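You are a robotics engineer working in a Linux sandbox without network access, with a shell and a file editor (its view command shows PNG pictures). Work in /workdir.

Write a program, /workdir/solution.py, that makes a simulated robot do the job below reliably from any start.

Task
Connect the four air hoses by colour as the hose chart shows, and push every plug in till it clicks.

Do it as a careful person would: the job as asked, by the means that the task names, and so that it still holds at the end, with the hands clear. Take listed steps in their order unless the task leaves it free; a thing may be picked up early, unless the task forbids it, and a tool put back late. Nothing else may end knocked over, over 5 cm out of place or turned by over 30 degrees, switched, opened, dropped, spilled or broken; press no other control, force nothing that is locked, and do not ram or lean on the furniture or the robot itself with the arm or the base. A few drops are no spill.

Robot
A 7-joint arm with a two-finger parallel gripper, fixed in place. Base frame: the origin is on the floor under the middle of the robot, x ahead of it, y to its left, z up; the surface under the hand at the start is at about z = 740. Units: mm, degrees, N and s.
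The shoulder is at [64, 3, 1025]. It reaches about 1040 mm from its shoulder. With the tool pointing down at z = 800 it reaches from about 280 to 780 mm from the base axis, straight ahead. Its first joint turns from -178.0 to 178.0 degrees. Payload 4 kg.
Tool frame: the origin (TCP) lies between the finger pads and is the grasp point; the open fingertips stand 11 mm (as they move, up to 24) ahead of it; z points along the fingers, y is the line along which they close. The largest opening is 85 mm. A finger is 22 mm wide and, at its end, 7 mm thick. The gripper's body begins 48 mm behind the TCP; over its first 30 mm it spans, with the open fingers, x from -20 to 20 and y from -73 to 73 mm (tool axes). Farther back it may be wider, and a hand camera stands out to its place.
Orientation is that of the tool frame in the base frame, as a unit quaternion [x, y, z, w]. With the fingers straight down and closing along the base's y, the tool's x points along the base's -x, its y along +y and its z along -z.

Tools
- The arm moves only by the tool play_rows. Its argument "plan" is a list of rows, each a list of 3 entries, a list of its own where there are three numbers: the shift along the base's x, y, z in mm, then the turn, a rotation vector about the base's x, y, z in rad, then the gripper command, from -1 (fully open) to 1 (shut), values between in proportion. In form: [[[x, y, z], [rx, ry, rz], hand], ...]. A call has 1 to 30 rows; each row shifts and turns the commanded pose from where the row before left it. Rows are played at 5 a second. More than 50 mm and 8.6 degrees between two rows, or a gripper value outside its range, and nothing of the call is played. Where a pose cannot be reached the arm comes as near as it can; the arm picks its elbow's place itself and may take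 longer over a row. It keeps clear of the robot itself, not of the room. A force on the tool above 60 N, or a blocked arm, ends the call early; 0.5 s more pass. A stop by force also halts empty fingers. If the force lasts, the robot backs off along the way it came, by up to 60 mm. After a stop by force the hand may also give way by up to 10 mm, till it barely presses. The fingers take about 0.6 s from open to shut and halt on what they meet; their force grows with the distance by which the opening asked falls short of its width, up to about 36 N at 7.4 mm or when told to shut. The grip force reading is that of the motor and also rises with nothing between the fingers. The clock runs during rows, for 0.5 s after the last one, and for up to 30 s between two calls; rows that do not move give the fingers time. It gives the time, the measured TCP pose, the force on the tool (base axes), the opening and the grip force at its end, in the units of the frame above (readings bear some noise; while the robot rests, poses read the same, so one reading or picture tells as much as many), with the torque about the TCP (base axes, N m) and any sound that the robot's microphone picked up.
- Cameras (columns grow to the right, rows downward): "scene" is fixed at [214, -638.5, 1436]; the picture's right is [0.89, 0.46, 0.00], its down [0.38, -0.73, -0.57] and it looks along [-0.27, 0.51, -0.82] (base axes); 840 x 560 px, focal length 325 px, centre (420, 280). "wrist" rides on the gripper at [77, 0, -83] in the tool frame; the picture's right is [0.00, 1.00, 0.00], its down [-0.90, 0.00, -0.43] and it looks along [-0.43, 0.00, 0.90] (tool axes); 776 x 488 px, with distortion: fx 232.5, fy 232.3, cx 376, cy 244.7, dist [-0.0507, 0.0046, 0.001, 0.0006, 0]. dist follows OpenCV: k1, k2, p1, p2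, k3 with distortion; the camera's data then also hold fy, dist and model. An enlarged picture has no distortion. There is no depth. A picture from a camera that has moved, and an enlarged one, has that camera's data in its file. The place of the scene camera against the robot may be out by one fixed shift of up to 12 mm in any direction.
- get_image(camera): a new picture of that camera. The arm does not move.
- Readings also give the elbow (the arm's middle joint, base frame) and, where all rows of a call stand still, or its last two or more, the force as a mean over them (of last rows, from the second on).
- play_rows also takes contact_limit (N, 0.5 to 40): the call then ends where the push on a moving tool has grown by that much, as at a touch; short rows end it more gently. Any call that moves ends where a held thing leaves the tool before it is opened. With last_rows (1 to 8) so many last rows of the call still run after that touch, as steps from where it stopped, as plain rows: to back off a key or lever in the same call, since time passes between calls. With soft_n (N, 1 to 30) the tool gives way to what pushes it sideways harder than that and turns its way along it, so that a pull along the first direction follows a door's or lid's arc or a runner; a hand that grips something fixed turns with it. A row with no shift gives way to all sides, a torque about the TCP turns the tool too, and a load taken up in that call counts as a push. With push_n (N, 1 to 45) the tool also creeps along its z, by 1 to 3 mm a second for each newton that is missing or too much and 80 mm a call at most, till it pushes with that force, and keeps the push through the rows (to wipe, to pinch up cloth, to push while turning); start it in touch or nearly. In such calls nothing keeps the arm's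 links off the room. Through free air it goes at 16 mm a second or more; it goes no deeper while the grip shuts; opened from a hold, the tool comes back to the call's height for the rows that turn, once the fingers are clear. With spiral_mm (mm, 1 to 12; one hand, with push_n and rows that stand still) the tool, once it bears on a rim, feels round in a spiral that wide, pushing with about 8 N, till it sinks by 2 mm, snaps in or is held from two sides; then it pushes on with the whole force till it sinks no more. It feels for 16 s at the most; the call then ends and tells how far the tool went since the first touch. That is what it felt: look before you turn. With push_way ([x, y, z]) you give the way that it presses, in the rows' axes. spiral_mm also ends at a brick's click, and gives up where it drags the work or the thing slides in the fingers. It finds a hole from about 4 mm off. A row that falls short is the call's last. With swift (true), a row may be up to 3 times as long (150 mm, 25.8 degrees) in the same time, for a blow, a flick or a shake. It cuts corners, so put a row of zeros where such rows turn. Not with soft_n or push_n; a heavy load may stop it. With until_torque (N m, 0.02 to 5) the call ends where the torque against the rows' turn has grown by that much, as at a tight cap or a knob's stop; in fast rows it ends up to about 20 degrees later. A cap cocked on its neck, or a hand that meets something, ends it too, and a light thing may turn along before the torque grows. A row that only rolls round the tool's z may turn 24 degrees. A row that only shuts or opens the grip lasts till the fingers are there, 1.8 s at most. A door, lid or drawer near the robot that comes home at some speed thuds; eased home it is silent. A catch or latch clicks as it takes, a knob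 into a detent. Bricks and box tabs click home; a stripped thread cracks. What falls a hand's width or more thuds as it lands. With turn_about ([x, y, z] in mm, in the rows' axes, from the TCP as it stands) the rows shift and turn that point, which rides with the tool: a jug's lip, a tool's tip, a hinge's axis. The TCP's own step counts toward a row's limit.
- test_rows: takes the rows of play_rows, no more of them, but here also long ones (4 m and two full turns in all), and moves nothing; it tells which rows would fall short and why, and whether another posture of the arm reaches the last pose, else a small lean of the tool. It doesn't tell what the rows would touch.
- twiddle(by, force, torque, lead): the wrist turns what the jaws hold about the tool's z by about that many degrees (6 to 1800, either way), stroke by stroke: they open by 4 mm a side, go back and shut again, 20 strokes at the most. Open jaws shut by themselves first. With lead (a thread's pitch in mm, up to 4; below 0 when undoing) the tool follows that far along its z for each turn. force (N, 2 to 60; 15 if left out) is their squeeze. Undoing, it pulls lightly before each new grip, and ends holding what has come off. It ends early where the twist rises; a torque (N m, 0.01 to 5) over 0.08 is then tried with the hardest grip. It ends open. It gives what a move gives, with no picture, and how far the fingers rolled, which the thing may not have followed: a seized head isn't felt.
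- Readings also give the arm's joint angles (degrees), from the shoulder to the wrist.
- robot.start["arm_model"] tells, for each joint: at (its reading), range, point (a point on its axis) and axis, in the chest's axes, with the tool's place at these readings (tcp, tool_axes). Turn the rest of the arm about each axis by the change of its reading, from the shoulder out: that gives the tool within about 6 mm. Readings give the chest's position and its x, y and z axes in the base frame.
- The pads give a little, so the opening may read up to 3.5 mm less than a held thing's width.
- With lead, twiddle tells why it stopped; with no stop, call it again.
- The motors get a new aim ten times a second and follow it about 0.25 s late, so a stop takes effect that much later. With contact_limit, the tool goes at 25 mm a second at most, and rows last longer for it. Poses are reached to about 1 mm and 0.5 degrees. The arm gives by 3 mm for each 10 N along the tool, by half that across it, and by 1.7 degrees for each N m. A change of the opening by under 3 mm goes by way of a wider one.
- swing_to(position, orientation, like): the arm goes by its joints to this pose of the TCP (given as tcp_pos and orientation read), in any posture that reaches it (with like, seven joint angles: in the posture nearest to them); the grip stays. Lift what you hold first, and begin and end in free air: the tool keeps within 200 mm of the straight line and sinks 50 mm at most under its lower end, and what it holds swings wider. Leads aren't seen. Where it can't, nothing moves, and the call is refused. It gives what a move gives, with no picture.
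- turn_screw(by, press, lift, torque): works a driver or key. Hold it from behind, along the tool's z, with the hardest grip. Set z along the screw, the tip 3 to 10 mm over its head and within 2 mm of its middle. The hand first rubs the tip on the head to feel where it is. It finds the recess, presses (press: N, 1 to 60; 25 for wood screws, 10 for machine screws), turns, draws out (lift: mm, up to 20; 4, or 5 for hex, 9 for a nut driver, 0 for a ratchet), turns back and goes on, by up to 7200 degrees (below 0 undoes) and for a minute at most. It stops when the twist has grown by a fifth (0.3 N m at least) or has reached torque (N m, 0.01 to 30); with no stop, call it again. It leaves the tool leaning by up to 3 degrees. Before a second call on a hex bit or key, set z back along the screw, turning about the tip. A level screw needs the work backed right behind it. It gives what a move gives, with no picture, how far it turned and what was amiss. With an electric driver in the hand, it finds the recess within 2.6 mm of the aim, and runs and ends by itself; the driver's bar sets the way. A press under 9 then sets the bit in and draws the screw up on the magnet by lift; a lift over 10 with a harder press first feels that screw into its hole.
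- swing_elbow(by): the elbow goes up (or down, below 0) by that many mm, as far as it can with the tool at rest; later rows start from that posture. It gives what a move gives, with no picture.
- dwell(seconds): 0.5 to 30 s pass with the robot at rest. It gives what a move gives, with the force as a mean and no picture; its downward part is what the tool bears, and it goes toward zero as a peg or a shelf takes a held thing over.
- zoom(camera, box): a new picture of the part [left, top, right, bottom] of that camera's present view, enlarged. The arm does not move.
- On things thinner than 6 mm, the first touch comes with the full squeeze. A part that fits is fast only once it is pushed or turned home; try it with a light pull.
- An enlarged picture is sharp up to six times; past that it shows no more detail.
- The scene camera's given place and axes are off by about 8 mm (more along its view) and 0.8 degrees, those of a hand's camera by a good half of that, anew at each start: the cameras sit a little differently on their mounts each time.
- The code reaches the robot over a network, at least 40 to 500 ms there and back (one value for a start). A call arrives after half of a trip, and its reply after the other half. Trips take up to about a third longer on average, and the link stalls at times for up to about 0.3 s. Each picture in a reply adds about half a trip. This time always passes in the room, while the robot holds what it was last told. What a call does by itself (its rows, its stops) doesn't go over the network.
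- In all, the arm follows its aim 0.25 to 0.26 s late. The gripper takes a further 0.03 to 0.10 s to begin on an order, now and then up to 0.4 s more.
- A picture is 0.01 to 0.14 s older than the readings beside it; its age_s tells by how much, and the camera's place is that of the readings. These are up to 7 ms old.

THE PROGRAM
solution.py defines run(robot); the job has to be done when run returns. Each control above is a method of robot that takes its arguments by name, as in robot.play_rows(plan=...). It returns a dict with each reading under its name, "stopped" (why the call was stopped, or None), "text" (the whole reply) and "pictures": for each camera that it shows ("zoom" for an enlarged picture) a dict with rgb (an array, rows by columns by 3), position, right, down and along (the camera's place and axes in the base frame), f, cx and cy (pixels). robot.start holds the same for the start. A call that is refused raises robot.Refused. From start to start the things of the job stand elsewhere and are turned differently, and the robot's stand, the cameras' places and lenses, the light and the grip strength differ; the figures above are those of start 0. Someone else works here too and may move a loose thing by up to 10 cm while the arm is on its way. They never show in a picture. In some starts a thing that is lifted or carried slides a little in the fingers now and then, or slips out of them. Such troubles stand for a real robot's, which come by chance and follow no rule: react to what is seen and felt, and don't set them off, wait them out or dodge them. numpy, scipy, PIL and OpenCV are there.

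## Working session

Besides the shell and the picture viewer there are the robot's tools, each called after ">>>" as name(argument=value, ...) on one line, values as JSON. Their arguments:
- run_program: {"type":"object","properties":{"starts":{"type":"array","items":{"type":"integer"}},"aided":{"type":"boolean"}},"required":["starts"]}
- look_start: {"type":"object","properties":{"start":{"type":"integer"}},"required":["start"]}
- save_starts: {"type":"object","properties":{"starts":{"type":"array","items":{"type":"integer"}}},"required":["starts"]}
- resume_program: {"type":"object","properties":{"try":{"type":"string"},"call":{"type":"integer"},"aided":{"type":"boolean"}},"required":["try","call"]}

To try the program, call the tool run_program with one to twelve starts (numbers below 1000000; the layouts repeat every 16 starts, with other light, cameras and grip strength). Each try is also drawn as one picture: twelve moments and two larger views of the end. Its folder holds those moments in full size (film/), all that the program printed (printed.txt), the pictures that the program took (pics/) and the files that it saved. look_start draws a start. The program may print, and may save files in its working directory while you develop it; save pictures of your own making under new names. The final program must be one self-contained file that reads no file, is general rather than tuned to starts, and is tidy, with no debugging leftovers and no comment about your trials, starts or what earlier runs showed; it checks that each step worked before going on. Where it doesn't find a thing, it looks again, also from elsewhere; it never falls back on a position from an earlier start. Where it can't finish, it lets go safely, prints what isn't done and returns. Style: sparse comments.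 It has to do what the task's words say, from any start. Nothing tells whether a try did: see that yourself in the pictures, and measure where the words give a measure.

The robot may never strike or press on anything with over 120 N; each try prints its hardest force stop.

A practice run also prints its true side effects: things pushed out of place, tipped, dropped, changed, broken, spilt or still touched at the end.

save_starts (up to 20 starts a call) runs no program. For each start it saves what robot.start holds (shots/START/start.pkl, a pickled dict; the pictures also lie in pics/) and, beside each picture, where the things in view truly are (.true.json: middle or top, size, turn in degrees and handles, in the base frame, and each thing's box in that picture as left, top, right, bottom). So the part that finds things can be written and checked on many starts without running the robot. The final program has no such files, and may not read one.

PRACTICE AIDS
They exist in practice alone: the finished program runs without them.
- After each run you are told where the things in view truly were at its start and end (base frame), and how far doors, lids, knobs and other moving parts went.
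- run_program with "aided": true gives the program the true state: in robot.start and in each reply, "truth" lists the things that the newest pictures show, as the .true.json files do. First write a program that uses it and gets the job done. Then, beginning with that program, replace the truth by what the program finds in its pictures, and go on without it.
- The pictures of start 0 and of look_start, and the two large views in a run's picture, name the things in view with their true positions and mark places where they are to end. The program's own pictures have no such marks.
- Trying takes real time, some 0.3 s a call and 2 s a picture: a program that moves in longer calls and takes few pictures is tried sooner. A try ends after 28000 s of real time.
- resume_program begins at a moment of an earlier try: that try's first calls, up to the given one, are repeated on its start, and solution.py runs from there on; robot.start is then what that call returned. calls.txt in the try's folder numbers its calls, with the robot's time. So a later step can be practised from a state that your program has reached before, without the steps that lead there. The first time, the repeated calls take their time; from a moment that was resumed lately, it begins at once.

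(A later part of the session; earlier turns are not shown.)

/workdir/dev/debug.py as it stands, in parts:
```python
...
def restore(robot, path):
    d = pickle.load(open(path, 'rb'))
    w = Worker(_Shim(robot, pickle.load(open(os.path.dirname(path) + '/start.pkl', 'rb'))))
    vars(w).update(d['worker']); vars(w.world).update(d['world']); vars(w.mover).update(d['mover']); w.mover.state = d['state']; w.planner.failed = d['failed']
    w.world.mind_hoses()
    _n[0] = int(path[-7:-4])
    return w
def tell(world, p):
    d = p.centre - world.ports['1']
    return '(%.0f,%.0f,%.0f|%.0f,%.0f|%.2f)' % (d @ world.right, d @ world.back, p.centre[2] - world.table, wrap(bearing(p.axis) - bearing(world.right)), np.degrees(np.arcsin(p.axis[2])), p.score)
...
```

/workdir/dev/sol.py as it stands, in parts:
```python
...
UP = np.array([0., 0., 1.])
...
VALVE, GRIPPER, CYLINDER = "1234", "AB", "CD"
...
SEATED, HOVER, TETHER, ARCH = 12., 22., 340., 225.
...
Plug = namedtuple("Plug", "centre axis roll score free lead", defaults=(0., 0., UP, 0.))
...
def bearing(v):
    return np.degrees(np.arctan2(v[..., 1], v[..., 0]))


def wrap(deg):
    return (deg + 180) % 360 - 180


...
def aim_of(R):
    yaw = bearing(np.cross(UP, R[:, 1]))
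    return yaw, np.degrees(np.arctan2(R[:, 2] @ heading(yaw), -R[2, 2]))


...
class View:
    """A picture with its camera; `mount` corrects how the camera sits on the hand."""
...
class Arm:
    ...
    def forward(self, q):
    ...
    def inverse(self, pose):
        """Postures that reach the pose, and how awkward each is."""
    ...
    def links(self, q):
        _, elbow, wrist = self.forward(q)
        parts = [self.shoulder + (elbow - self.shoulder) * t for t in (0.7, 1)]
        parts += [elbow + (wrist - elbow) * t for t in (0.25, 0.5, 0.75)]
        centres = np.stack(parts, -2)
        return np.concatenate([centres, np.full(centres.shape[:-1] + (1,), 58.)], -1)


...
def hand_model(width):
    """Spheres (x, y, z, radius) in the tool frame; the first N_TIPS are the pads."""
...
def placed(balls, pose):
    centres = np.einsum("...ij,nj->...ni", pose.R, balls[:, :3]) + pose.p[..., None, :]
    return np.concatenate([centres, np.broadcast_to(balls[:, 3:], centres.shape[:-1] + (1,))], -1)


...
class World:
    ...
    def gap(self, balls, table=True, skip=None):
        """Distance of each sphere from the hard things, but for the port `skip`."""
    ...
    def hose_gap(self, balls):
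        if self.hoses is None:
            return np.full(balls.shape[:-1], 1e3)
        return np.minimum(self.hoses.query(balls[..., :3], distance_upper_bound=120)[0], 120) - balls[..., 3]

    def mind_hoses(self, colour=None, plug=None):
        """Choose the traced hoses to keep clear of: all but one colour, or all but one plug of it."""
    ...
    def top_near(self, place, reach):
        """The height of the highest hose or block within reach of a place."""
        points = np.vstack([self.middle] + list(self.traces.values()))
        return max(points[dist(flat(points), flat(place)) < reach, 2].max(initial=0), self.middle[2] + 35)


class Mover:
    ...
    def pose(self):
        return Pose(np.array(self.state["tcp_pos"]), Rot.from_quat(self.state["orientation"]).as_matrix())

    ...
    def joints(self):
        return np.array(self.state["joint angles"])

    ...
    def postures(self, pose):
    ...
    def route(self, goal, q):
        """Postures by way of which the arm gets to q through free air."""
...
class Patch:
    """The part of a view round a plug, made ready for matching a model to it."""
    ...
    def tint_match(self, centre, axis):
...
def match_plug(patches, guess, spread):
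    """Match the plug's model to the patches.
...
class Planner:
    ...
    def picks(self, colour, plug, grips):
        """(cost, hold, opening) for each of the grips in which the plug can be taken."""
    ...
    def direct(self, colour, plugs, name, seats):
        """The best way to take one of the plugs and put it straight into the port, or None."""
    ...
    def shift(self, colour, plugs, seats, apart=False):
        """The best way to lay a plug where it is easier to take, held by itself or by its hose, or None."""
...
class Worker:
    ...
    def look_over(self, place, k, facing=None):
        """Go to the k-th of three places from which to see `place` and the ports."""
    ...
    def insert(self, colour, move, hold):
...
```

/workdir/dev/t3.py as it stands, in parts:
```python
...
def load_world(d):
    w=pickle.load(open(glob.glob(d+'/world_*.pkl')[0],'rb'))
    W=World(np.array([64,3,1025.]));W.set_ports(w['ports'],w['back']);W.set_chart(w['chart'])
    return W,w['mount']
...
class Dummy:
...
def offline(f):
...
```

View /workdir/dev/t.png

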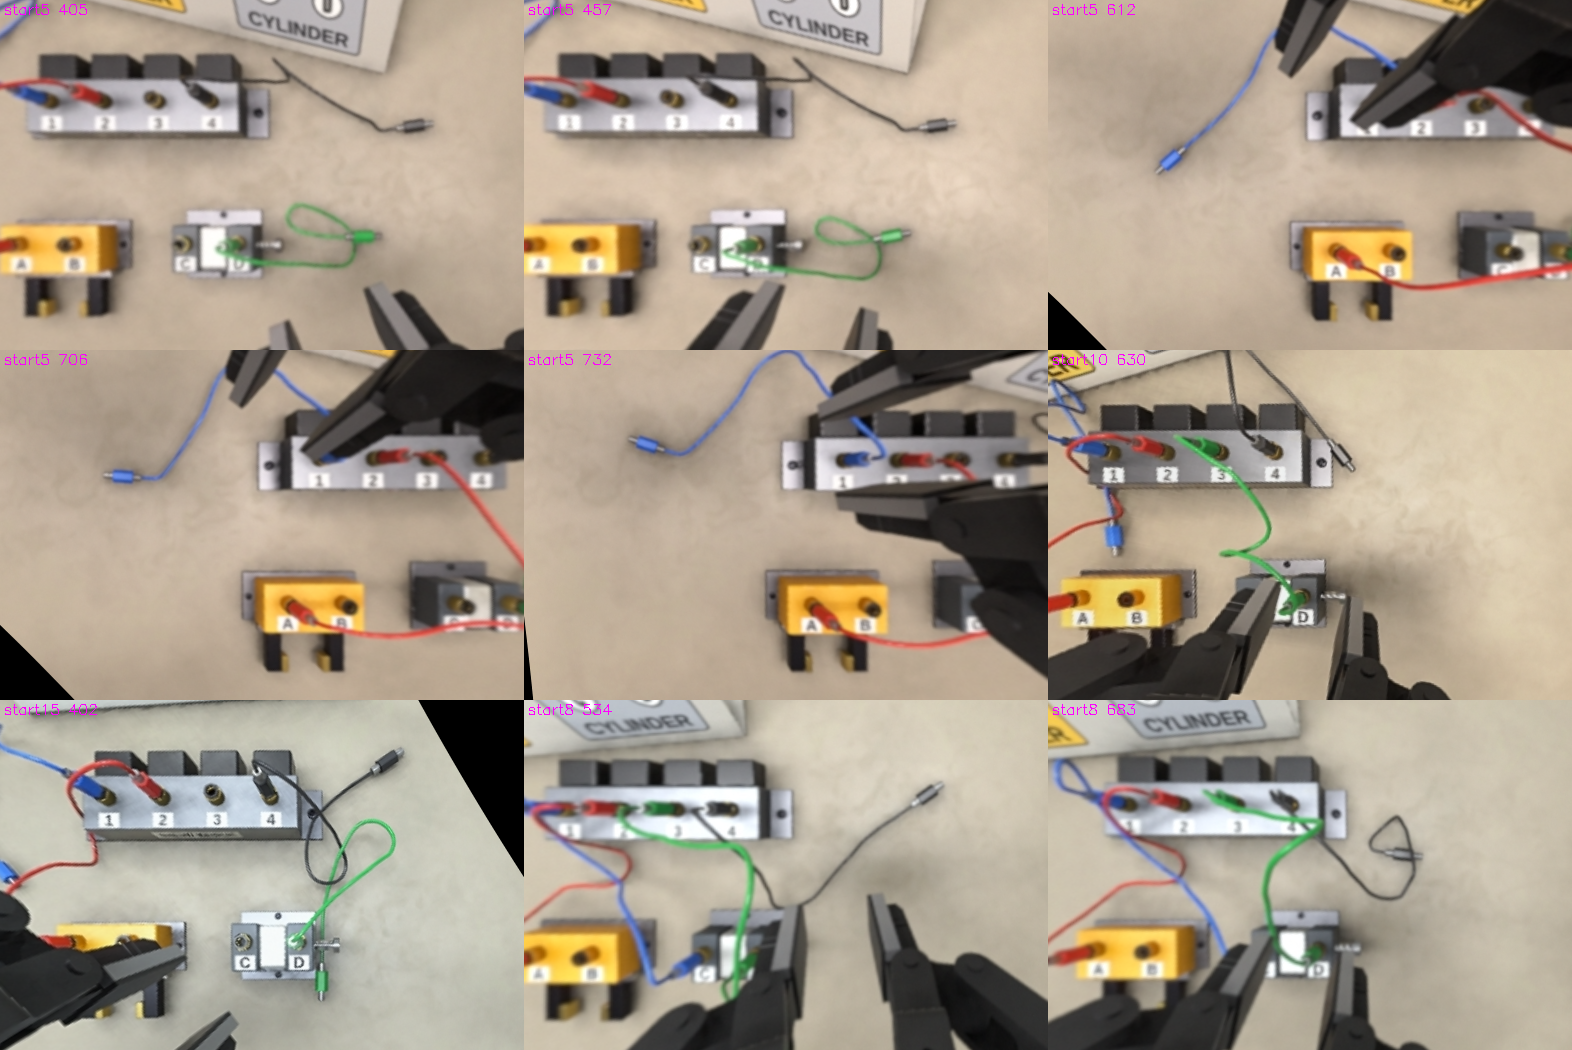

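```bash
cd /workdir && python3 dev/brief.py runs/015_start0 runs/015_start2 runs/015_start3 | grep -E '==|PLAN|HEARD|UNHOOK|stopped' | cut -c1-150; sed -n '622,628p' runs/015_start5/trace.txt | cut -c1-130; python3 - <<'EOF'
import sys; sys.path.insert(0,'/workdir/dev')
from t3 import *
for s in (0,1,2,3,5,8,10,15):
    W,_=load_world('runs/015_start%d'%s)
    f=W.chart[0]-W.ports['1']
    print(s,W.ports['1'].round(),round(bearing(W.right)),'base uv',((W.shoulder-W.ports['1'])@W.right).round(),((W.shoulder-W.ports['1'])@W.back).round(),'chart',(f@W.right).round(),(f@W.back).round(),round(wrap(bearing(W.chart[1])-bearing(W.right))))
EOF
```

```text
== runs/015_start0
[44] PLAN red A cost 1.95 55/1 from (-170,-203,7|-6|0.69) to (-36,-160,91|85) easy 96 top 100
[82] PLAN red None cost 1.24 0/1 from (-139,-160,7|116|0.74) to (-182,-180,17|-165) easy 0 top 30
[97] HEARD thud
[111] PLAN green D cost 2.99 35/-1 from (368,-222,7|-142|0.70) to (209,-161,91|135) easy -128 top 100 OK[0 0 1]
[145] PLAN green None cost 0.95 0/1 from (303,-169,7|-63|0.69) to (438,-180,17|-15) easy 0 top 30
[173] PLAN blue 1 cost 4.42 45/1 from (-116,-99,7|23|0.75) to (0,0,90|25) easy 67 top 100 OK[1 -1 1]
[205] PLAN blue None cost 1.19 0/1 from (-111,-12,7|-108|0.61) to (-222,-100,17|-165) easy 0 top 30
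[237] PLAN black 4 cost 5.05 22/1 from (355,-55,7|-164|0.67) to (180,-1,90|-145) easy 74 top 100 OK[1 4 -1]
[268] PLAN black None cost 2.95 -25/1 lead 62.0 from (334,-48,7|-64) to (396,-9,17|-15) easy 0 top 30
[300] PLAN red None cost 0.46 0/1 from (-217,-199,7|153|0.68) to (-262,-140,17|165) easy 0 top 30
[323] PLAN red 2 cost 4.41 55/1 from (-262,-138,7|146|0.72) to (60,90|25) easy -87 top 100 OK[1 0 -0]
[355] PLAN green 3 cost 5.36 45/-1 from (439,-181,7|-25|0.67) to (120,-1,91|-85) easy 144 top 100 OK[1 1 2]
[375] stopped LIMIT [ 0. -2. -1.8] 26.5
[376] stopped LIMIT [ 0.7 -1.8 -2.5] 26.5
[376] UNHOOK [ 0.7 -1.8 -2.5] [-0.08, -0.09, 0.07] LIMIT
[378] stopped LIMIT [-1.4 0.2 -1.2] 26.5
[379] stopped LIMIT [-1.4 -0.3 -1.2] 26.5
[380] UNHOOK [-0.8 -0.3 -2. ] [-0.08, -0.12, 0.04] LIMIT
[382] UNHOOK [-2.4 1. -2.5] [-0.11, -0.18, 0.07] LIMIT
[385] UNHOOK [-3.4 2.7 -2.5] [-0.13, -0.15, 0.03] LIMIT
[390] HEARD pop
[390] travel: the arm was stopped: the arm was blocked
[391] HEARD thud
[404] PLAN blue C cost 5.05 55/1 from (-222,-100,7|-140|0.74) to (149,-160,91|-155) easy 93 top 175 OK[2 -1 2]
[439] PLAN black B cost 3.08 55/1 from (449,-35,7|-33|0.69) to (24,-160,91|-25) easy -101 top 135 OK[1 1 2]
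== runs/015_start2
[47] PLAN red A cost 3.43 55/1 from (-102,-177,7|-5|0.71) to (-34,-160,90|55) easy 95 top 100 OK[1 0 -0]
[96] PLAN green D cost 4.82 35/-1 from (261,-249,7|-159|0.69) to (211,-159,90|145) easy -111 top 100 OK[-2 -0 2]
[136] PLAN green None cost 7.09 0/-1 lead 77.0 from (265,-129,7|-114) to (387,-166,17|-15) easy 0 top 70
[159] PLAN blue 1 cost 3.59 22/-1 from (-123,-19,7|-32|0.69) to (0,0,90|-45) easy -58 top 100 OK[1 -2 2]
[191] PLAN blue None cost 1.13 0/1 from (-134,-63,7|-106|0.72) to (-221,-59,17|-165) easy 0 top 30
[217] PLAN black 4 cost 6.72 10/-1 from (262,0,7|-170|0.54) to (180,1,90|-125) easy 0 top 100 OK[1 -1 3]
[251] PLAN black None cost 6.96 0/-1 from (261,-42,7|-96|0.57) to (439,-59,17|-15) easy 0 top 30
[364] PLAN green None cost 1.67 0/1 from (225,-230,7|-95|0.64) to (439,-179,17|-15) easy 0 top 30
[395] PLAN green 3 cost 2.08 55/1 from (442,-181,10|-17,-14|0.70) to (120,1,91|155) easy 136 top 100 OK[1 0 -1]
[434] PLAN blue C cost 3.38 35/-1 from (-221,-59,7|-135|0.73) to (151,-159,91|-165) easy 89 top 100 OK[1 -1 3]
== runs/015_start3
[45] PLAN red A cost 2.0 55/1 from (-130,-144,7|-3|0.73) to (-34,-160,90|45) easy 93 top 100 OK[-1 -1 2]
[78] PLAN red None cost 1.75 0/1 from (-114,-103,7|68|0.74) to (-261,-179,17|-165) easy 0 top 30
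[106] PLAN green D cost 3.38 22/1 from (386,-148,7|154|0.69) to (211,-158,91|155) easy -64 top 100 OK[1 1 0]
[137] PLAN green None cost 2.11 30/1 from (388,-98,7|59|0.68) to (439,-59,17|15) easy 0 top 30
[165] PLAN blue 1 cost 6.37 22/-1 from (-151,-22,7|-18|0.72) to (0,0,91|-25) easy 108 top 100 OK[0 -0 4]
[199] PLAN blue None cost 4.11 0/1 from (-95,24,7|-151|0.65) to (-221,-19,17|165) easy 0 top 30
[230] PLAN black None cost 5.37 0/1 from (275,-170,7|147|0.60) to (319,-59,17|105) easy 0 top 70
[257] PLAN black 4 cost 9.78 55/1 from (250,-207,7|150|0.57) to (180,1,90|175) easy -60 top 100
[282] PLAN black 4 cost 2.05 55/1 from (320,-59,7|108|0.62) to (180,1,90|175) easy 0 top 100 OK[0 0 -4]
[316] PLAN black None cost 4.81 0/-1 lead 92.0 from (268,-112,7|-110) to (297,-36,17|15) easy 0 top 70
[324] stopped LIMIT [-0.4 1.3 -1.1] 2.3
[325] stopped LIMIT [-0.2 1.2 -3.1] 2.3
[342] PLAN red 2 cost 2.68 55/1 from (-264,-180,7|162|0.72) to (60,0,91|-25) easy -102 top 100 OK[-3 -0 0]
[378] PLAN green 3 cost 4.87 55/1 from (437,-54,7|57|0.72) to (120,1,91|-85) easy 62 top 135 OK[-3 1 -1]
[417] PLAN blue None cost 1.87 0/1 from (-221,-22,7|-180|0.72) to (-261,-59,17|135) easy 0 top 30
[433] HEARD thud
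[442] PLAN blue None cost 1.27 0/1 from (-241,-30,7|-163|0.68) to (-261,-99,17|-165) easy 0 top 30
[466] PLAN blue C cost 7.91 55/1 from (-228,-84,7|-146|0.66) to (151,-159,91|-145) easy 100 top 100
[476] stopped the held thing left the tool [-0.3 -0.4 0. ] 0.3
[489] PLAN blue C cost 8.88 35/-1 from (-153,-118,7|-124|0.68) to (151,-159,91|-155) easy 78 top 135 OK[2 1 1]
[522] PLAN black None cost 4.34 0/-1 lead 112.0 from (277,-94,7|-114) to (323,-80,17|-15) easy 0 top 70
[531] stopped LIMIT [-0.2 1.4 -1.2] 2.6
[532] stopped LIMIT [-1.2 2.8 -3.9] 2.6
[564] PLAN black None cost 5.63 0/-1 lead 157.0 from (295,-59,7|-125) to (293,-48,17|15) easy 0 top 120
[573] stopped LIMIT [-1.4 2.7 -1.1] 2.5
[592] PLAN black None cost 4.87 0/-1 lead 132.0 from (278,-82,18|-112,4) to (310,-44,17|15) easy 0 top 70
[600] stopped LIMIT [-0.7 1.1 -2.2] 2.0
[601] stopped LIMIT [-2.1 1.7 -2.7] 2.0
[620] PLAN black None cost 4.23 0/-1 lead 112.0 from (270,-99,22|-105,-3) to (323,-80,17|-15) easy 0 top 70
[629] stopped LIMIT [-1. 1.7 -3.2] 2.0
[661] PLAN black None cost 5.5 25/-1 lead 92.0 from (266,-118,22|-107,-20) to (377,4,17|15) easy 0 top 70
[669] stopped LIMIT [-0.5 1.6 -3.1] 1.8
[704] PLAN black None cost 6.36 0/1 lead 112.0 from (271,-100,30|-108,-2) to (323,-80,17|-15) easy 0 top 70
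[713] stopped LIMIT [-0.1 2.1 -3.9] 2.2
[747] PLAN black None cost 7.28 25/1 lead 92.0 from (264,-116,28|-106,-17) to (337,4,17|15) easy 0 top 70
[759] stopped LIMIT [-1.4 1.6 -3.5] 2.8
622 1953 play_rows {'plan': 6, 'contact_limit': 4} 1736.2 [496.1, 182.1, 835.6] [1.1, 0.6, 0.1] 16.0 [ -1  49 -12  83 -19  68 133]
623 1960 play_rows {'plan': 7, 'contact_limit': 4} 1741.0 [482.4, 147.4, 895.9] [0.1, 0.7, -0.3] 16.0 [ 24  28   4 100   2  52 104
624 1969 play_rows {'plan': 4, 'contact_limit': 4} 1747.7 [441.5, 10.0, 896.7] [0.4, -0.5, -1.3] 16.0 [ 28  21  17 115  16  44  81
625 1982 play_rows {'plan': 4, 'contact_limit': 4} 1754.3 [398.9, -129.0, 897.0] [0.7, 0.4, -0.6] 16.0 [ 30  25  33 121  27  44  6
626 1988 swing_to {} 1756.9 [397.7, -128.5, 897.0] [0.4, 0.7, -1.1] 16.0 [  5  23   0 120  41  51  50] {}
627 1994 play_rows {'plan': 3, 'contact_limit': 4} 1759.1 [392.6, -149.4, 896.2] [1.0, 2.6, -1.7] 16.0 [  5  24   2 120  43  52  4
628 2006 play_rows {'plan': 4, 'contact_limit': 4} 1765.2 [429.6, -25.8, 896.7] [-0.5, -0.2, -0.3] 16.0 [  6  21  -9 117  33  48  
0 [ 504. -336.  796.] -135 base uv 70.0 -551.0 chart 130.0 120.0 14
1 [ 470. -511.  797.] -134 base uv -83.0 -650.0 chart -14.0 87.0 -1
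2 [ 470. -440.  796.] -135 base uv -26.0 -600.0 chart 44.0 122.0 -10
3 [ 504. -477.  797.] -135 base uv -24.0 -650.0 chart -33.0 86.0 5
5 [544. -30. 797.] -90 base uv -32.0 -481.0 chart 171.0 97.0 -14
8 [ 575. -405.  797.] -135 base uv 73.0 -650.0 chart -31.0 73.0 6
10 [ 610. -441.  796.] -136 base uv 79.0 -700.0 chart -4.0 114.0 16
15 [ 540. -440.  796.] -135 base uv 18.0 -650.0 chart 85.0 135.0 4
```

View /workdir/start0/pics/000_scene.png

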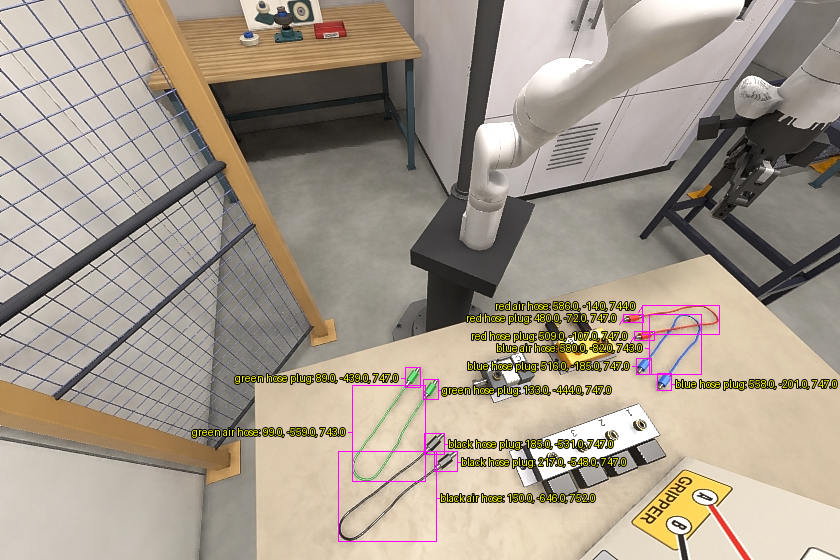

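```bash
cd /workdir && f(){ sed -n "$2p" runs/015_start$1/trace.txt | sed -E "s/\[[-0-9 ]+\] \{/{/; s/'contact_limit'/cl/; s/'mean force': '[^']*'//" | cut -c1-150; echo; }; f 0 92,98; f 3 427,434; f 15 582,589; cat > dev/snap.py <<'EOF'
import sys; sys.path.insert(0,'/workdir/dev')
from t3 import *
def from_snap(f):
    r=Dummy();w=restore(r,f);return w
EOF
python3 - <<'EOF'
import sys; sys.path.insert(0,'/workdir/dev')
from snap import *
import collections
for f in ['runs/015_start1/snap_240.pkl','runs/015_start8/snap_230.pkl','runs/015_start8/snap_525.pkl']+sorted(glob.glob('runs/015_start2/snap_*'))[-2:]:
    if not os.path.exists(f): print('no',f);continue
    w=from_snap(f);W=w.world;m=w.mover
    print(f,m.pose.p.round(),m.joints.round(),{c:(len(p),int(p[:,2].max(initial=0))) for c,p in W.traces.items()},W.top_near(W.middle,500))
EOF
grep -n "travel\|TROUBLE\|CRASH" runs/015_start2/log.txt | cut -c1-100 | tail -12; grep -h -B1 "no free place" runs/015_start8/log.txt | tail -9 | cut -c1-200
```

```text
92 282 play_rows {'plan': 8, cl: 4} 234.7 [502.3, -86.3, 826.8] [0.2, 0.4, -0.6] 15.7 {}
93 286 play_rows {'plan': 4, cl: 4} 237.9 [502.8, -80.9, 776.0] [-0.1, 0.0, 0.3] 15.7 {}
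94 288 play_rows {'plan': 6, cl: 2.5} 240.0 [505.8, -78.5, 765.7] [-0.3, -0.5, 0.1] 15.7 {'stopped in row 6': 'the force on the tool changed by as muc
95 289 play_rows {'plan': 2} 241.7 [506.2, -79.2, 766.0] [0.2, -0.9, 0.2] 26.4 {}
96 298 play_rows {'plan': 4, cl: 4} 248.1 [505.1, -78.5, 902.2] [0.2, -0.6, -0.5] 26.4 {}
97 305 play_rows {'plan': 4, cl: 4} 254.8 [507.7, -78.9, 1052.0] [0.8, 0.0, -0.3] 25.1 {'heard': 'thud'}
98 308 swing_to {} 259.4 [176.2, -399.8, 1017.4] [-0.1, -0.7, 0.1] 25.1 {}

427 1247 play_rows {'plan': 5, cl: 4} 1099.8 [649.9, -290.7, 827.4] [0.3, -0.6, -0.2] 16.1 {}
428 1251 play_rows {'plan': 7, cl: 4} 1102.9 [650.1, -251.0, 804.3] [0.1, -0.5, -0.6] 16.1 {}
429 1254 play_rows {'plan': 1, cl: 4} 1104.8 [652.0, -250.5, 775.2] [-0.2, 0.2, -0.3] 16.1 {}
430 1256 play_rows {'plan': 6, cl: 2.5} 1106.7 [651.6, -251.4, 765.2] [-0.3, -0.2, -0.4] 16.1 {}
431 1257 play_rows {'plan': 2} 1108.0 [651.9, -252.6, 765.4] [0.0, 0.0, 0.0] 26.8 {}
432 1265 play_rows {'plan': 4, cl: 4} 1114.4 [651.1, -250.9, 904.0] [0.4, -0.7, 0.7] 26.8 {}
433 1272 play_rows {'plan': 4, cl: 4} 1121.1 [643.2, -248.7, 1054.0] [1.1, -1.2, 1.5] 25.8 {'heard': 'thud'}
434 1275 swing_to {} 1125.1 [568.6, -258.9, 1010.3] [0.1, -0.3, -0.5] 25.8 {}

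582 1888 play_rows {'plan': 7, cl: 4} 1523.0 [709.0, -240.9, 805.2] [0.8, 0.0, -0.5] 14.4 {}
583 1891 swing_to {} 1525.2 [708.6, -241.0, 805.2] [-0.1, 0.8, -0.4] 14.4 {}
584 1894 play_rows {'plan': 1, cl: 4} 1527.1 [709.5, -239.7, 773.5] [0.0, 0.9, -0.2] 14.2 {}
585 1896 play_rows {'plan': 5, cl: 2.5} 1528.8 [708.6, -241.6, 765.4] [-0.4, 0.1, 0.7] 14.2 {}
586 1897 play_rows {'plan': 2} 1530.0 [708.6, -241.5, 765.3] [0.1, -0.4, -0.1] 26.1 {}
587 1907 play_rows {'plan': 4, cl: 4} 1536.3 [707.0, -241.0, 904.3] [0.1, 0.4, -1.2] 26.1 {}
588 1913 play_rows {'plan': 5, cl: 4} 1543.3 [655.6, -221.0, 1054.0] [0.5, 0.0, -0.4] 26.1 {'heard': 'thud'}
589 1916 swing_to {} 1548.0 [618.5, -238.5, 1009.5] [0.1, 0.6, 0.0] 26.1 {}

runs/015_start1/snap_240.pkl [ 414. -503. 1020.] [-57.  42.  -0.  49.  -4.  86.  -3.] {'red': (4, 748), 'green': (552, 856), 'blue': (119, 774), 'black': (490, 766)} 856.1456771194854
runs/015_start8/snap_230.pkl [ 527. -369. 1019.] [-40.  38.   0.  58.  -3.  80. -20.] {'red': (376, 804), 'green': (437, 850), 'blue': (361, 748), 'black': (573, 748)} 850.4502476162311
runs/015_start8/snap_525.pkl [ 406. -543. 1091.] [-50.  39.  12.  45.  -2.  84.  40.] {'red': (416, 850), 'green': (341, 930), 'blue': (313, 854), 'black': (172, 900)} 930.4502476162311
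runs/015_start2/snap_465.pkl [ 134. -622. 1093.] [-97.  40. -14.  45.  -8.  87.  25.] {'red': (112, 785), 'green': (103, 859), 'blue': (60, 1021), 'black': (241, 747)} 1021.3806836019122
runs/015_start2/snap_467.pkl [ 134. -622. 1093.] [-97.  40. -14.  45.  -8.  87.  25.] {'red': (112, 785), 'green': (103, 859), 'blue': (60, 1021), 'black': (241, 747)} 1021.3806836019122
67:[304] TROUBLE no free place to look from
69:[316] TROUBLE no free place to look from
71:[328] TROUBLE no free place to look from
73:[340] TROUBLE no free place to look from
75:[352] TROUBLE no free place to look from
100:[457] TROUBLE no free place to look from
101:[459] TROUBLE no free place to look from
102:[461] TROUBLE no free place to look from
103:[463] TROUBLE no free place to look from
104:[465] TROUBLE no free place to look from
105:[467] TROUBLE no free place to look from
106:[469] TROUBLE no free place to look from
[278] TROUBLE no free place to look from
--
[525] inspect black (401,20,7|36,-0|0.65) {'red': (416, 850), 'green': (341, 930), 'blue': (313, 854), 'black': (172, 900)}
[525] TROUBLE no free place to look from
--
[683] inspect black (305,-54,7|-7,0|0.59) (448,-328,7|40,0|0.22) {'red': (463, 848), 'green': (339, 958), 'blue': (378, 860), 'black': (703, 856)}
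[683] TROUBLE no free place to look from
[692] inspect black (305,-54,7|-6,0|0.59) {'red': (468, 852), 'green': (279, 960), 'blue': (364, 850), 'black': (705, 860)}
[692] TROUBLE no free place to look from
```

```bash
cd /workdir && python3 - <<'EOF'
import sys; sys.path.insert(0,'/workdir/dev')
from snap import *
import collections
def probe(m):
    def go(choices):
        st=collections.Counter();ranked=[]
        for pose,extra in choices:
            q,cost=m.postures(pose)
            if not len(q): st['ik' if not len(m.arm.inverse(pose)[0]) else 'links']+=1;continue
            hand=placed(hand_model(m.width),pose)
            if m.world.gap(hand).min()<35: st['hard']+=1;continue
            if m.world.hose_gap(hand).min()<25: st['hose']+=1;continue
            st['ok']+=1
        print('   ',dict(st))
    m.go_to_any=go;m.picture=lambda:None
for f,c in [('runs/015_start1/snap_240.pkl','blue'),('runs/015_start8/snap_230.pkl','blue'),('runs/015_start8/snap_525.pkl','black'),('runs/015_start2/snap_467.pkl','black'),('runs/015_start2/snap_316.pkl','red')]:
    w=from_snap(f);W=w.world;m=w.mover;probe(m)
    print(f,w.last_seen[c].round())
    for facing in (None,bearing(m.pose.R[:,0])+180):
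        for k in range(3): w.look_over(w.last_seen[c],k,facing)
w=from_snap('runs/015_start15/snap_378.pkl') if os.path.exists('runs/015_start15/snap_378.pkl') else None
print(sorted(glob.glob('runs/015_start15/snap_3*')))
EOF
```

```text
runs/015_start1/snap_240.pkl [ 456. -439.  747.]
    {'ok': 217, 'ik': 143}
    {'ok': 319, 'ik': 41}
    {'ok': 68, 'ik': 292}
    {'ik': 81, 'ok': 19}
    {'ok': 64, 'ik': 36}
    {'ik': 100}
runs/015_start8/snap_230.pkl [ 576. -301.  747.]
    {'ok': 183, 'ik': 177}
    {'ok': 338, 'ik': 22}
    {'ok': 88, 'ik': 272}
    {'ik': 87, 'ok': 13}
    {'ok': 83, 'ik': 17}
    {'ik': 100}
runs/015_start8/snap_525.pkl [ 305. -702.  747.]
    {'ik': 267, 'ok': 93}
    {'ok': 290, 'ik': 58}
    {'ik': 310, 'ok': 44}
    {'ik': 97, 'ok': 3}
    {'ok': 67, 'ik': 33}
    {'ik': 95}
runs/015_start2/snap_467.pkl [ 122. -707.  748.]
    {'ik': 123, 'ok': 41}
    {'ok': 122, 'ik': 20}
    {'ik': 123, 'ok': 29}
    {'ik': 44}
    {'ok': 34, 'ik': 14}
    {'ik': 39}
runs/015_start2/snap_316.pkl [ 437. -283.  747.]
    {'ok': 270, 'ik': 90}
    {'ok': 340, 'ik': 20}
    {'ok': 145, 'ik': 215}
    {'ok': 40, 'ik': 60}
    {'ok': 95, 'ik': 5}
    {'ik': 100}
['runs/015_start15/snap_303.pkl', 'runs/015_start15/snap_312.pkl', 'runs/015_start15/snap_341.pkl', 'runs/015_start15/snap_375.pkl', 'runs/015_start15/snap_390.pkl']
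```

```bash
cd /workdir && python3 - <<'EOF'
import sys; sys.path.insert(0,'/workdir/dev')
from snap import *
w,c,plugs=offline('runs/015_start5/inspect_457.pkl');W=w.world;P=w.planner
print([tell(W,p) for p in plugs])
seats=P.seats(c,'3')
print({g[:2]:[(round(float(a),1),int(wrap(y-bearing(W.right)))) for a,y in s[:40:5]] for g,s in seats.items()})
print({g[:2]:round(float(v[0]),1) for g,v in P.picks(c,plugs[0],P.GRIPS).items()})
oc=P.carry
def carry(colour,move,worst):
    r=oc(colour,move,worst);print('  ',round(move.cost,1),round(np.degrees(np.arcsin(move.hold.R[2,2]))),int(np.sign(move.hold.R[0,2])),round(wrap(aim_of(move.end.R@move.hold.R)[0]-bearing(W.right))),round(move.easy),r and round(r.cost,1));return r
P.carry=carry
P.direct(c,plugs[:1],'3',seats)
w,c,plugs=offline('runs/015_start15/inspect_387.pkl');W=w.world;P=w.planner;m=w.mover
seats=P.seats(c,'3');mv=P.shift(c,plugs[:1],seats);way=mv.way
m.state['tcp_pos']=m.arm.forward(m.joints)[0].p;m.state['orientation']=Rot.from_matrix(m.arm.forward(m.joints)[0].R).as_quat()
print(m.joints,way.postures[way.rising].round(),way.poses[way.rising].p.round())
sm=m.swing_margin
def s2(a,b,hoses=True):
    r=sm(a,b,hoses)
    if not hoses: print('   ',a.round(),b.round(),round(r,1))
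    return r
m.swing_margin=s2;W.mind_hoses()
try: print(m.route(way.poses[way.rising],way.postures[way.rising]))
except Trouble as e: print(e)
EOF
```

```text
['(358,-153,7|11,0|0.69)']
{(55, 1): [(0.7, -89)], (55, -1): [(0.7, -89)], (45, 1): [(2.3, -79)], (45, -1): [(2.3, -79)], (35, 1): [], (35, -1): [(2.6, -79)], (22, 1): [], (22, -1): [], (10, 1): [], (10, -1): []}
{(35, 1): 2.7, (22, 1): 0.9, (10, 1): 0.0, (10, -1): 2.0}
[-56.3  27.8 -15.3  64.2  20.6  85.4 -17.4] [-54.  36.  35. 120. -81.  33. -73.] [ 224. -456.  826.]
    [-56.  28. -15.  64.  21.  85. -17.] [-54.  36.  35. 120. -81.  33. -73.] -31.5
    [-56.  28. -15.  64.  21.  85. -17.] [-48.  28.  43. 116. -62.  38. -93.] 17.2
    [-48.  28.  43. 116. -62.  38. -93.] [-54.  36.  35. 120. -81.  33. -73.] -1.1
    [-56.  28. -15.  64.  21.  85. -17.] [-48.  28.   0.  50.  13.  97.  -9.] 125.2
    [-48.  28.   0.  50.  13.  97.  -9.] [-54.  36.  35. 120. -81.  33. -73.] -31.5
    [-56.  28. -15.  64.  21.  85. -17.] [-48.  28.   0.  50.  13.  97.  -9.] 125.2
    [-48.  28.   0.  50.  13.  97.  -9.] [-48.  28.  43. 116. -62.  38. -93.] 22.6
    [-48.  28.  43. 116. -62.  38. -93.] [-54.  36.  35. 120. -81.  33. -73.] -1.1
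    [-56.  28. -15.  64.  21.  85. -17.] [ -39.   21.   53.  109.  -47.   48. -109.] 88.6
    [ -39.   21.   53.  109.  -47.   48. -109.] [-54.  36.  35. 120. -81.  33. -73.] -7.1
    [-56.  28. -15.  64.  21.  85. -17.] [-47.  21.   0.  47.  14. 108.  -8.] 125.6
    [-47.  21.   0.  47.  14. 108.  -8.] [-54.  36.  35. 120. -81.  33. -73.] -31.5
    [-56.  28. -15.  64.  21.  85. -17.] [-48.  28.   0.  50.  13.  97.  -9.] 125.2
    [-48.  28.   0.  50.  13.  97.  -9.] [ -39.   21.   53.  109.  -47.   48. -109.] 94.7
    [ -39.   21.   53.  109.  -47.   48. -109.] [-54.  36.  35. 120. -81.  33. -73.] -7.1
    [-56.  28. -15.  64.  21.  85. -17.] [-47.  21.   0.  47.  14. 108.  -8.] 125.6
    [-47.  21.   0.  47.  14. 108.  -8.] [-48.  28.  43. 116. -62.  38. -93.] 22.6
    [-48.  28.  43. 116. -62.  38. -93.] [-54.  36.  35. 120. -81.  33. -73.] -1.1
    [-56.  28. -15.  64.  21.  85. -17.] [ -22.   22.   79.   95.  -44.   69. -116.] 125.6
    [ -22.   22.   79.   95.  -44.   69. -116.] [-54.  36.  35. 120. -81.  33. -73.] -15.1
    [-56.  28. -15.  64.  21.  85. -17.] [-47.  21.   0.  47.  14. 108.  -8.] 125.6
    [-47.  21.   0.  47.  14. 108.  -8.] [ -39.   21.   53.  109.  -47.   48. -109.] 94.7
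    [ -39.   21.   53.  109.  -47.   48. -109.] [-54.  36.  35. 120. -81.  33. -73.] -7.1
    [-56.  28. -15.  64.  21.  85. -17.] [-48.  28.   0.  50.  13.  97.  -9.] 125.2
    [-48.  28.   0.  50.  13.  97.  -9.] [ -22.   22.   79.   95.  -44.   69. -116.] 125.2
    [ -22.   22.   79.   95.  -44.   69. -116.] [-54.  36.  35. 120. -81.  33. -73.] -15.1
    [-56.  28. -15.  64.  21.  85. -17.] [-47.  21.   0.  47.  14. 108.  -8.] 125.6
    [-47.  21.   0.  47.  14. 108.  -8.] [ -22.   22.   79.   95.  -44.   69. -116.] 131.0
    [ -22.   22.   79.   95.  -44.   69. -116.] [-54.  36.  35. 120. -81.  33. -73.] -15.1
no free way for the arm
```

```bash
cd /workdir && cat > dev/fin.py <<'EOF'
import sys; sys.path.insert(0,'/workdir/dev')
from t3 import *
ims=[]
for d in sys.argv[1:]:
    fs=glob.glob(d+'/final_*.pkl')
    if not fs: continue
    W,mount=load_world(d);o=pickle.load(open(fs[0],'rb'));links=pickle.load(open(glob.glob(d+'/world_*.pkl')[0],'rb'))['links']
    V=[[View(p,h,mount) for p,h in vs] for vs in o['views']];out=[]
    for c,names in links.items():
        for n in names:
            g=Plug(W.ports[n]+SEATED*UP,-UP,0.,0.,W.back)
            vs=[v[n not in VALVE] for v in V]
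            ps=[Patch(v,g.centre,c) for v in vs]
            p=match_plug(ps,g,(3,1.5,0,2,2))
            tm=[float(q.tint_match(g.centre[None],g.axis[None])[0]) for q in ps]
            out.append('%s%s s%.2f dz%.1f t%.2f/%.2f'%(n,'' if n in o['seated'] else '(none)',p.score,p.centre[2]-g.centre[2],*tm))
    print(d[-7:],' | '.join(out))
    ims.append(np.hstack([cv2.resize(v.rgb,(388,244),interpolation=cv2.INTER_AREA) for vs in V for v in vs]))
cv2.imwrite('/workdir/dev/t.png',np.vstack(ims[:4])[...,::-1])
EOF
python3 dev/fin.py runs/015_start{0,1,5,8,3,10,15}
```

```text
_start0 2 s0.49 dz-4.8 t0.78/0.97 | A s0.49 dz0.6 t0.80/0.94 | 3 s0.17 dz-5.2 t0.00/0.00 | D s0.40 dz0.9 t0.80/-0.03 | 1 s0.39 dz0.3 t0.34/0.68 | C s0.36 dz-4.4 t0.73/0.51 | 4 s0.49 dz-1.5 t0.70/0.73 | B s0.37 dz4.0 t0.44/0.55
_start1 2 s0.52 dz0.3 t0.59/0.83 | A s0.51 dz0.4 t0.77/0.97 | 3 s0.55 dz-0.2 t0.80/0.93 | D s0.46 dz1.0 t1.07/0.18 | 1 s0.48 dz-4.6 t1.05/0.76 | C s0.45 dz1.3 t0.97/0.46 | 4 s0.45 dz-4.8 t0.65/0.59 | B s0.49 dz1.5 t0.56/0.54
_start5 2 s0.49 dz-3.9 t0.79/1.14 | A s0.44 dz-5.1 t0.50/0.83 | 3(none) s0.17 dz-14.4 t0.00/0.00 | D s0.43 dz3.2 t1.00/0.30 | 1 s0.55 dz0.2 t0.92/1.21 | C s0.46 dz-0.3 t0.72/0.81 | 4 s0.48 dz-3.9 t0.96/0.71 | B s0.39 dz0.6 t0.19/0.55
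_start8 2 s0.55 dz1.9 t1.03/1.03 | A s0.55 dz-0.1 t0.88/0.92 | 3 s0.52 dz-0.3 t1.04/1.07 | D s0.45 dz-2.6 t1.08/0.58 | 1 s0.46 dz0.8 t0.77/0.78 | C s0.47 dz-3.9 t0.94/0.65 | 4 s0.48 dz-3.5 t0.69/0.75 | B(none) s0.30 dz-8.5 t0.25/0.12
_start3 2 s0.49 dz-2.7 t0.93/1.05 | A s0.56 dz0.2 t0.81/1.15 | 3 s0.52 dz-2.6 t0.89/1.15 | D s0.45 dz0.5 t1.08/0.35 | 1 s0.49 dz-0.2 t0.99/0.82 | C s0.47 dz1.2 t0.91/0.66 | 4 s0.42 dz-2.7 t0.80/0.80 | B(none) s0.28 dz-11.4 t0.12/0.12
start10 2 s0.56 dz0.6 t0.86/1.16 | A s0.54 dz0.8 t0.70/1.09 | 3 s0.48 dz-5.1 t0.81/1.04 | D s0.46 dz0.3 t1.11/0.52 | 1 s0.45 dz-5.2 t0.68/1.12 | C(none) s0.15 dz-2.7 t0.00/0.00 | 4 s0.42 dz-4.8 t0.67/0.50 | B(none) s0.29 dz-7.8 t0.28/0.14
start15 2 s0.59 dz-3.2 t0.99/1.01 | A s0.52 dz2.6 t0.82/0.95 | 3(none) s0.26 dz-22.6 t0.00/0.00 | D s0.46 dz2.6 t1.05/0.20 | 1 s0.42 dz-3.9 t0.63/0.71 | C s0.44 dz-1.0 t1.00/0.37 | 4 s0.41 dz-5.2 t0.70/0.50 | B s0.50 dz0.3 t0.49/0.73
```

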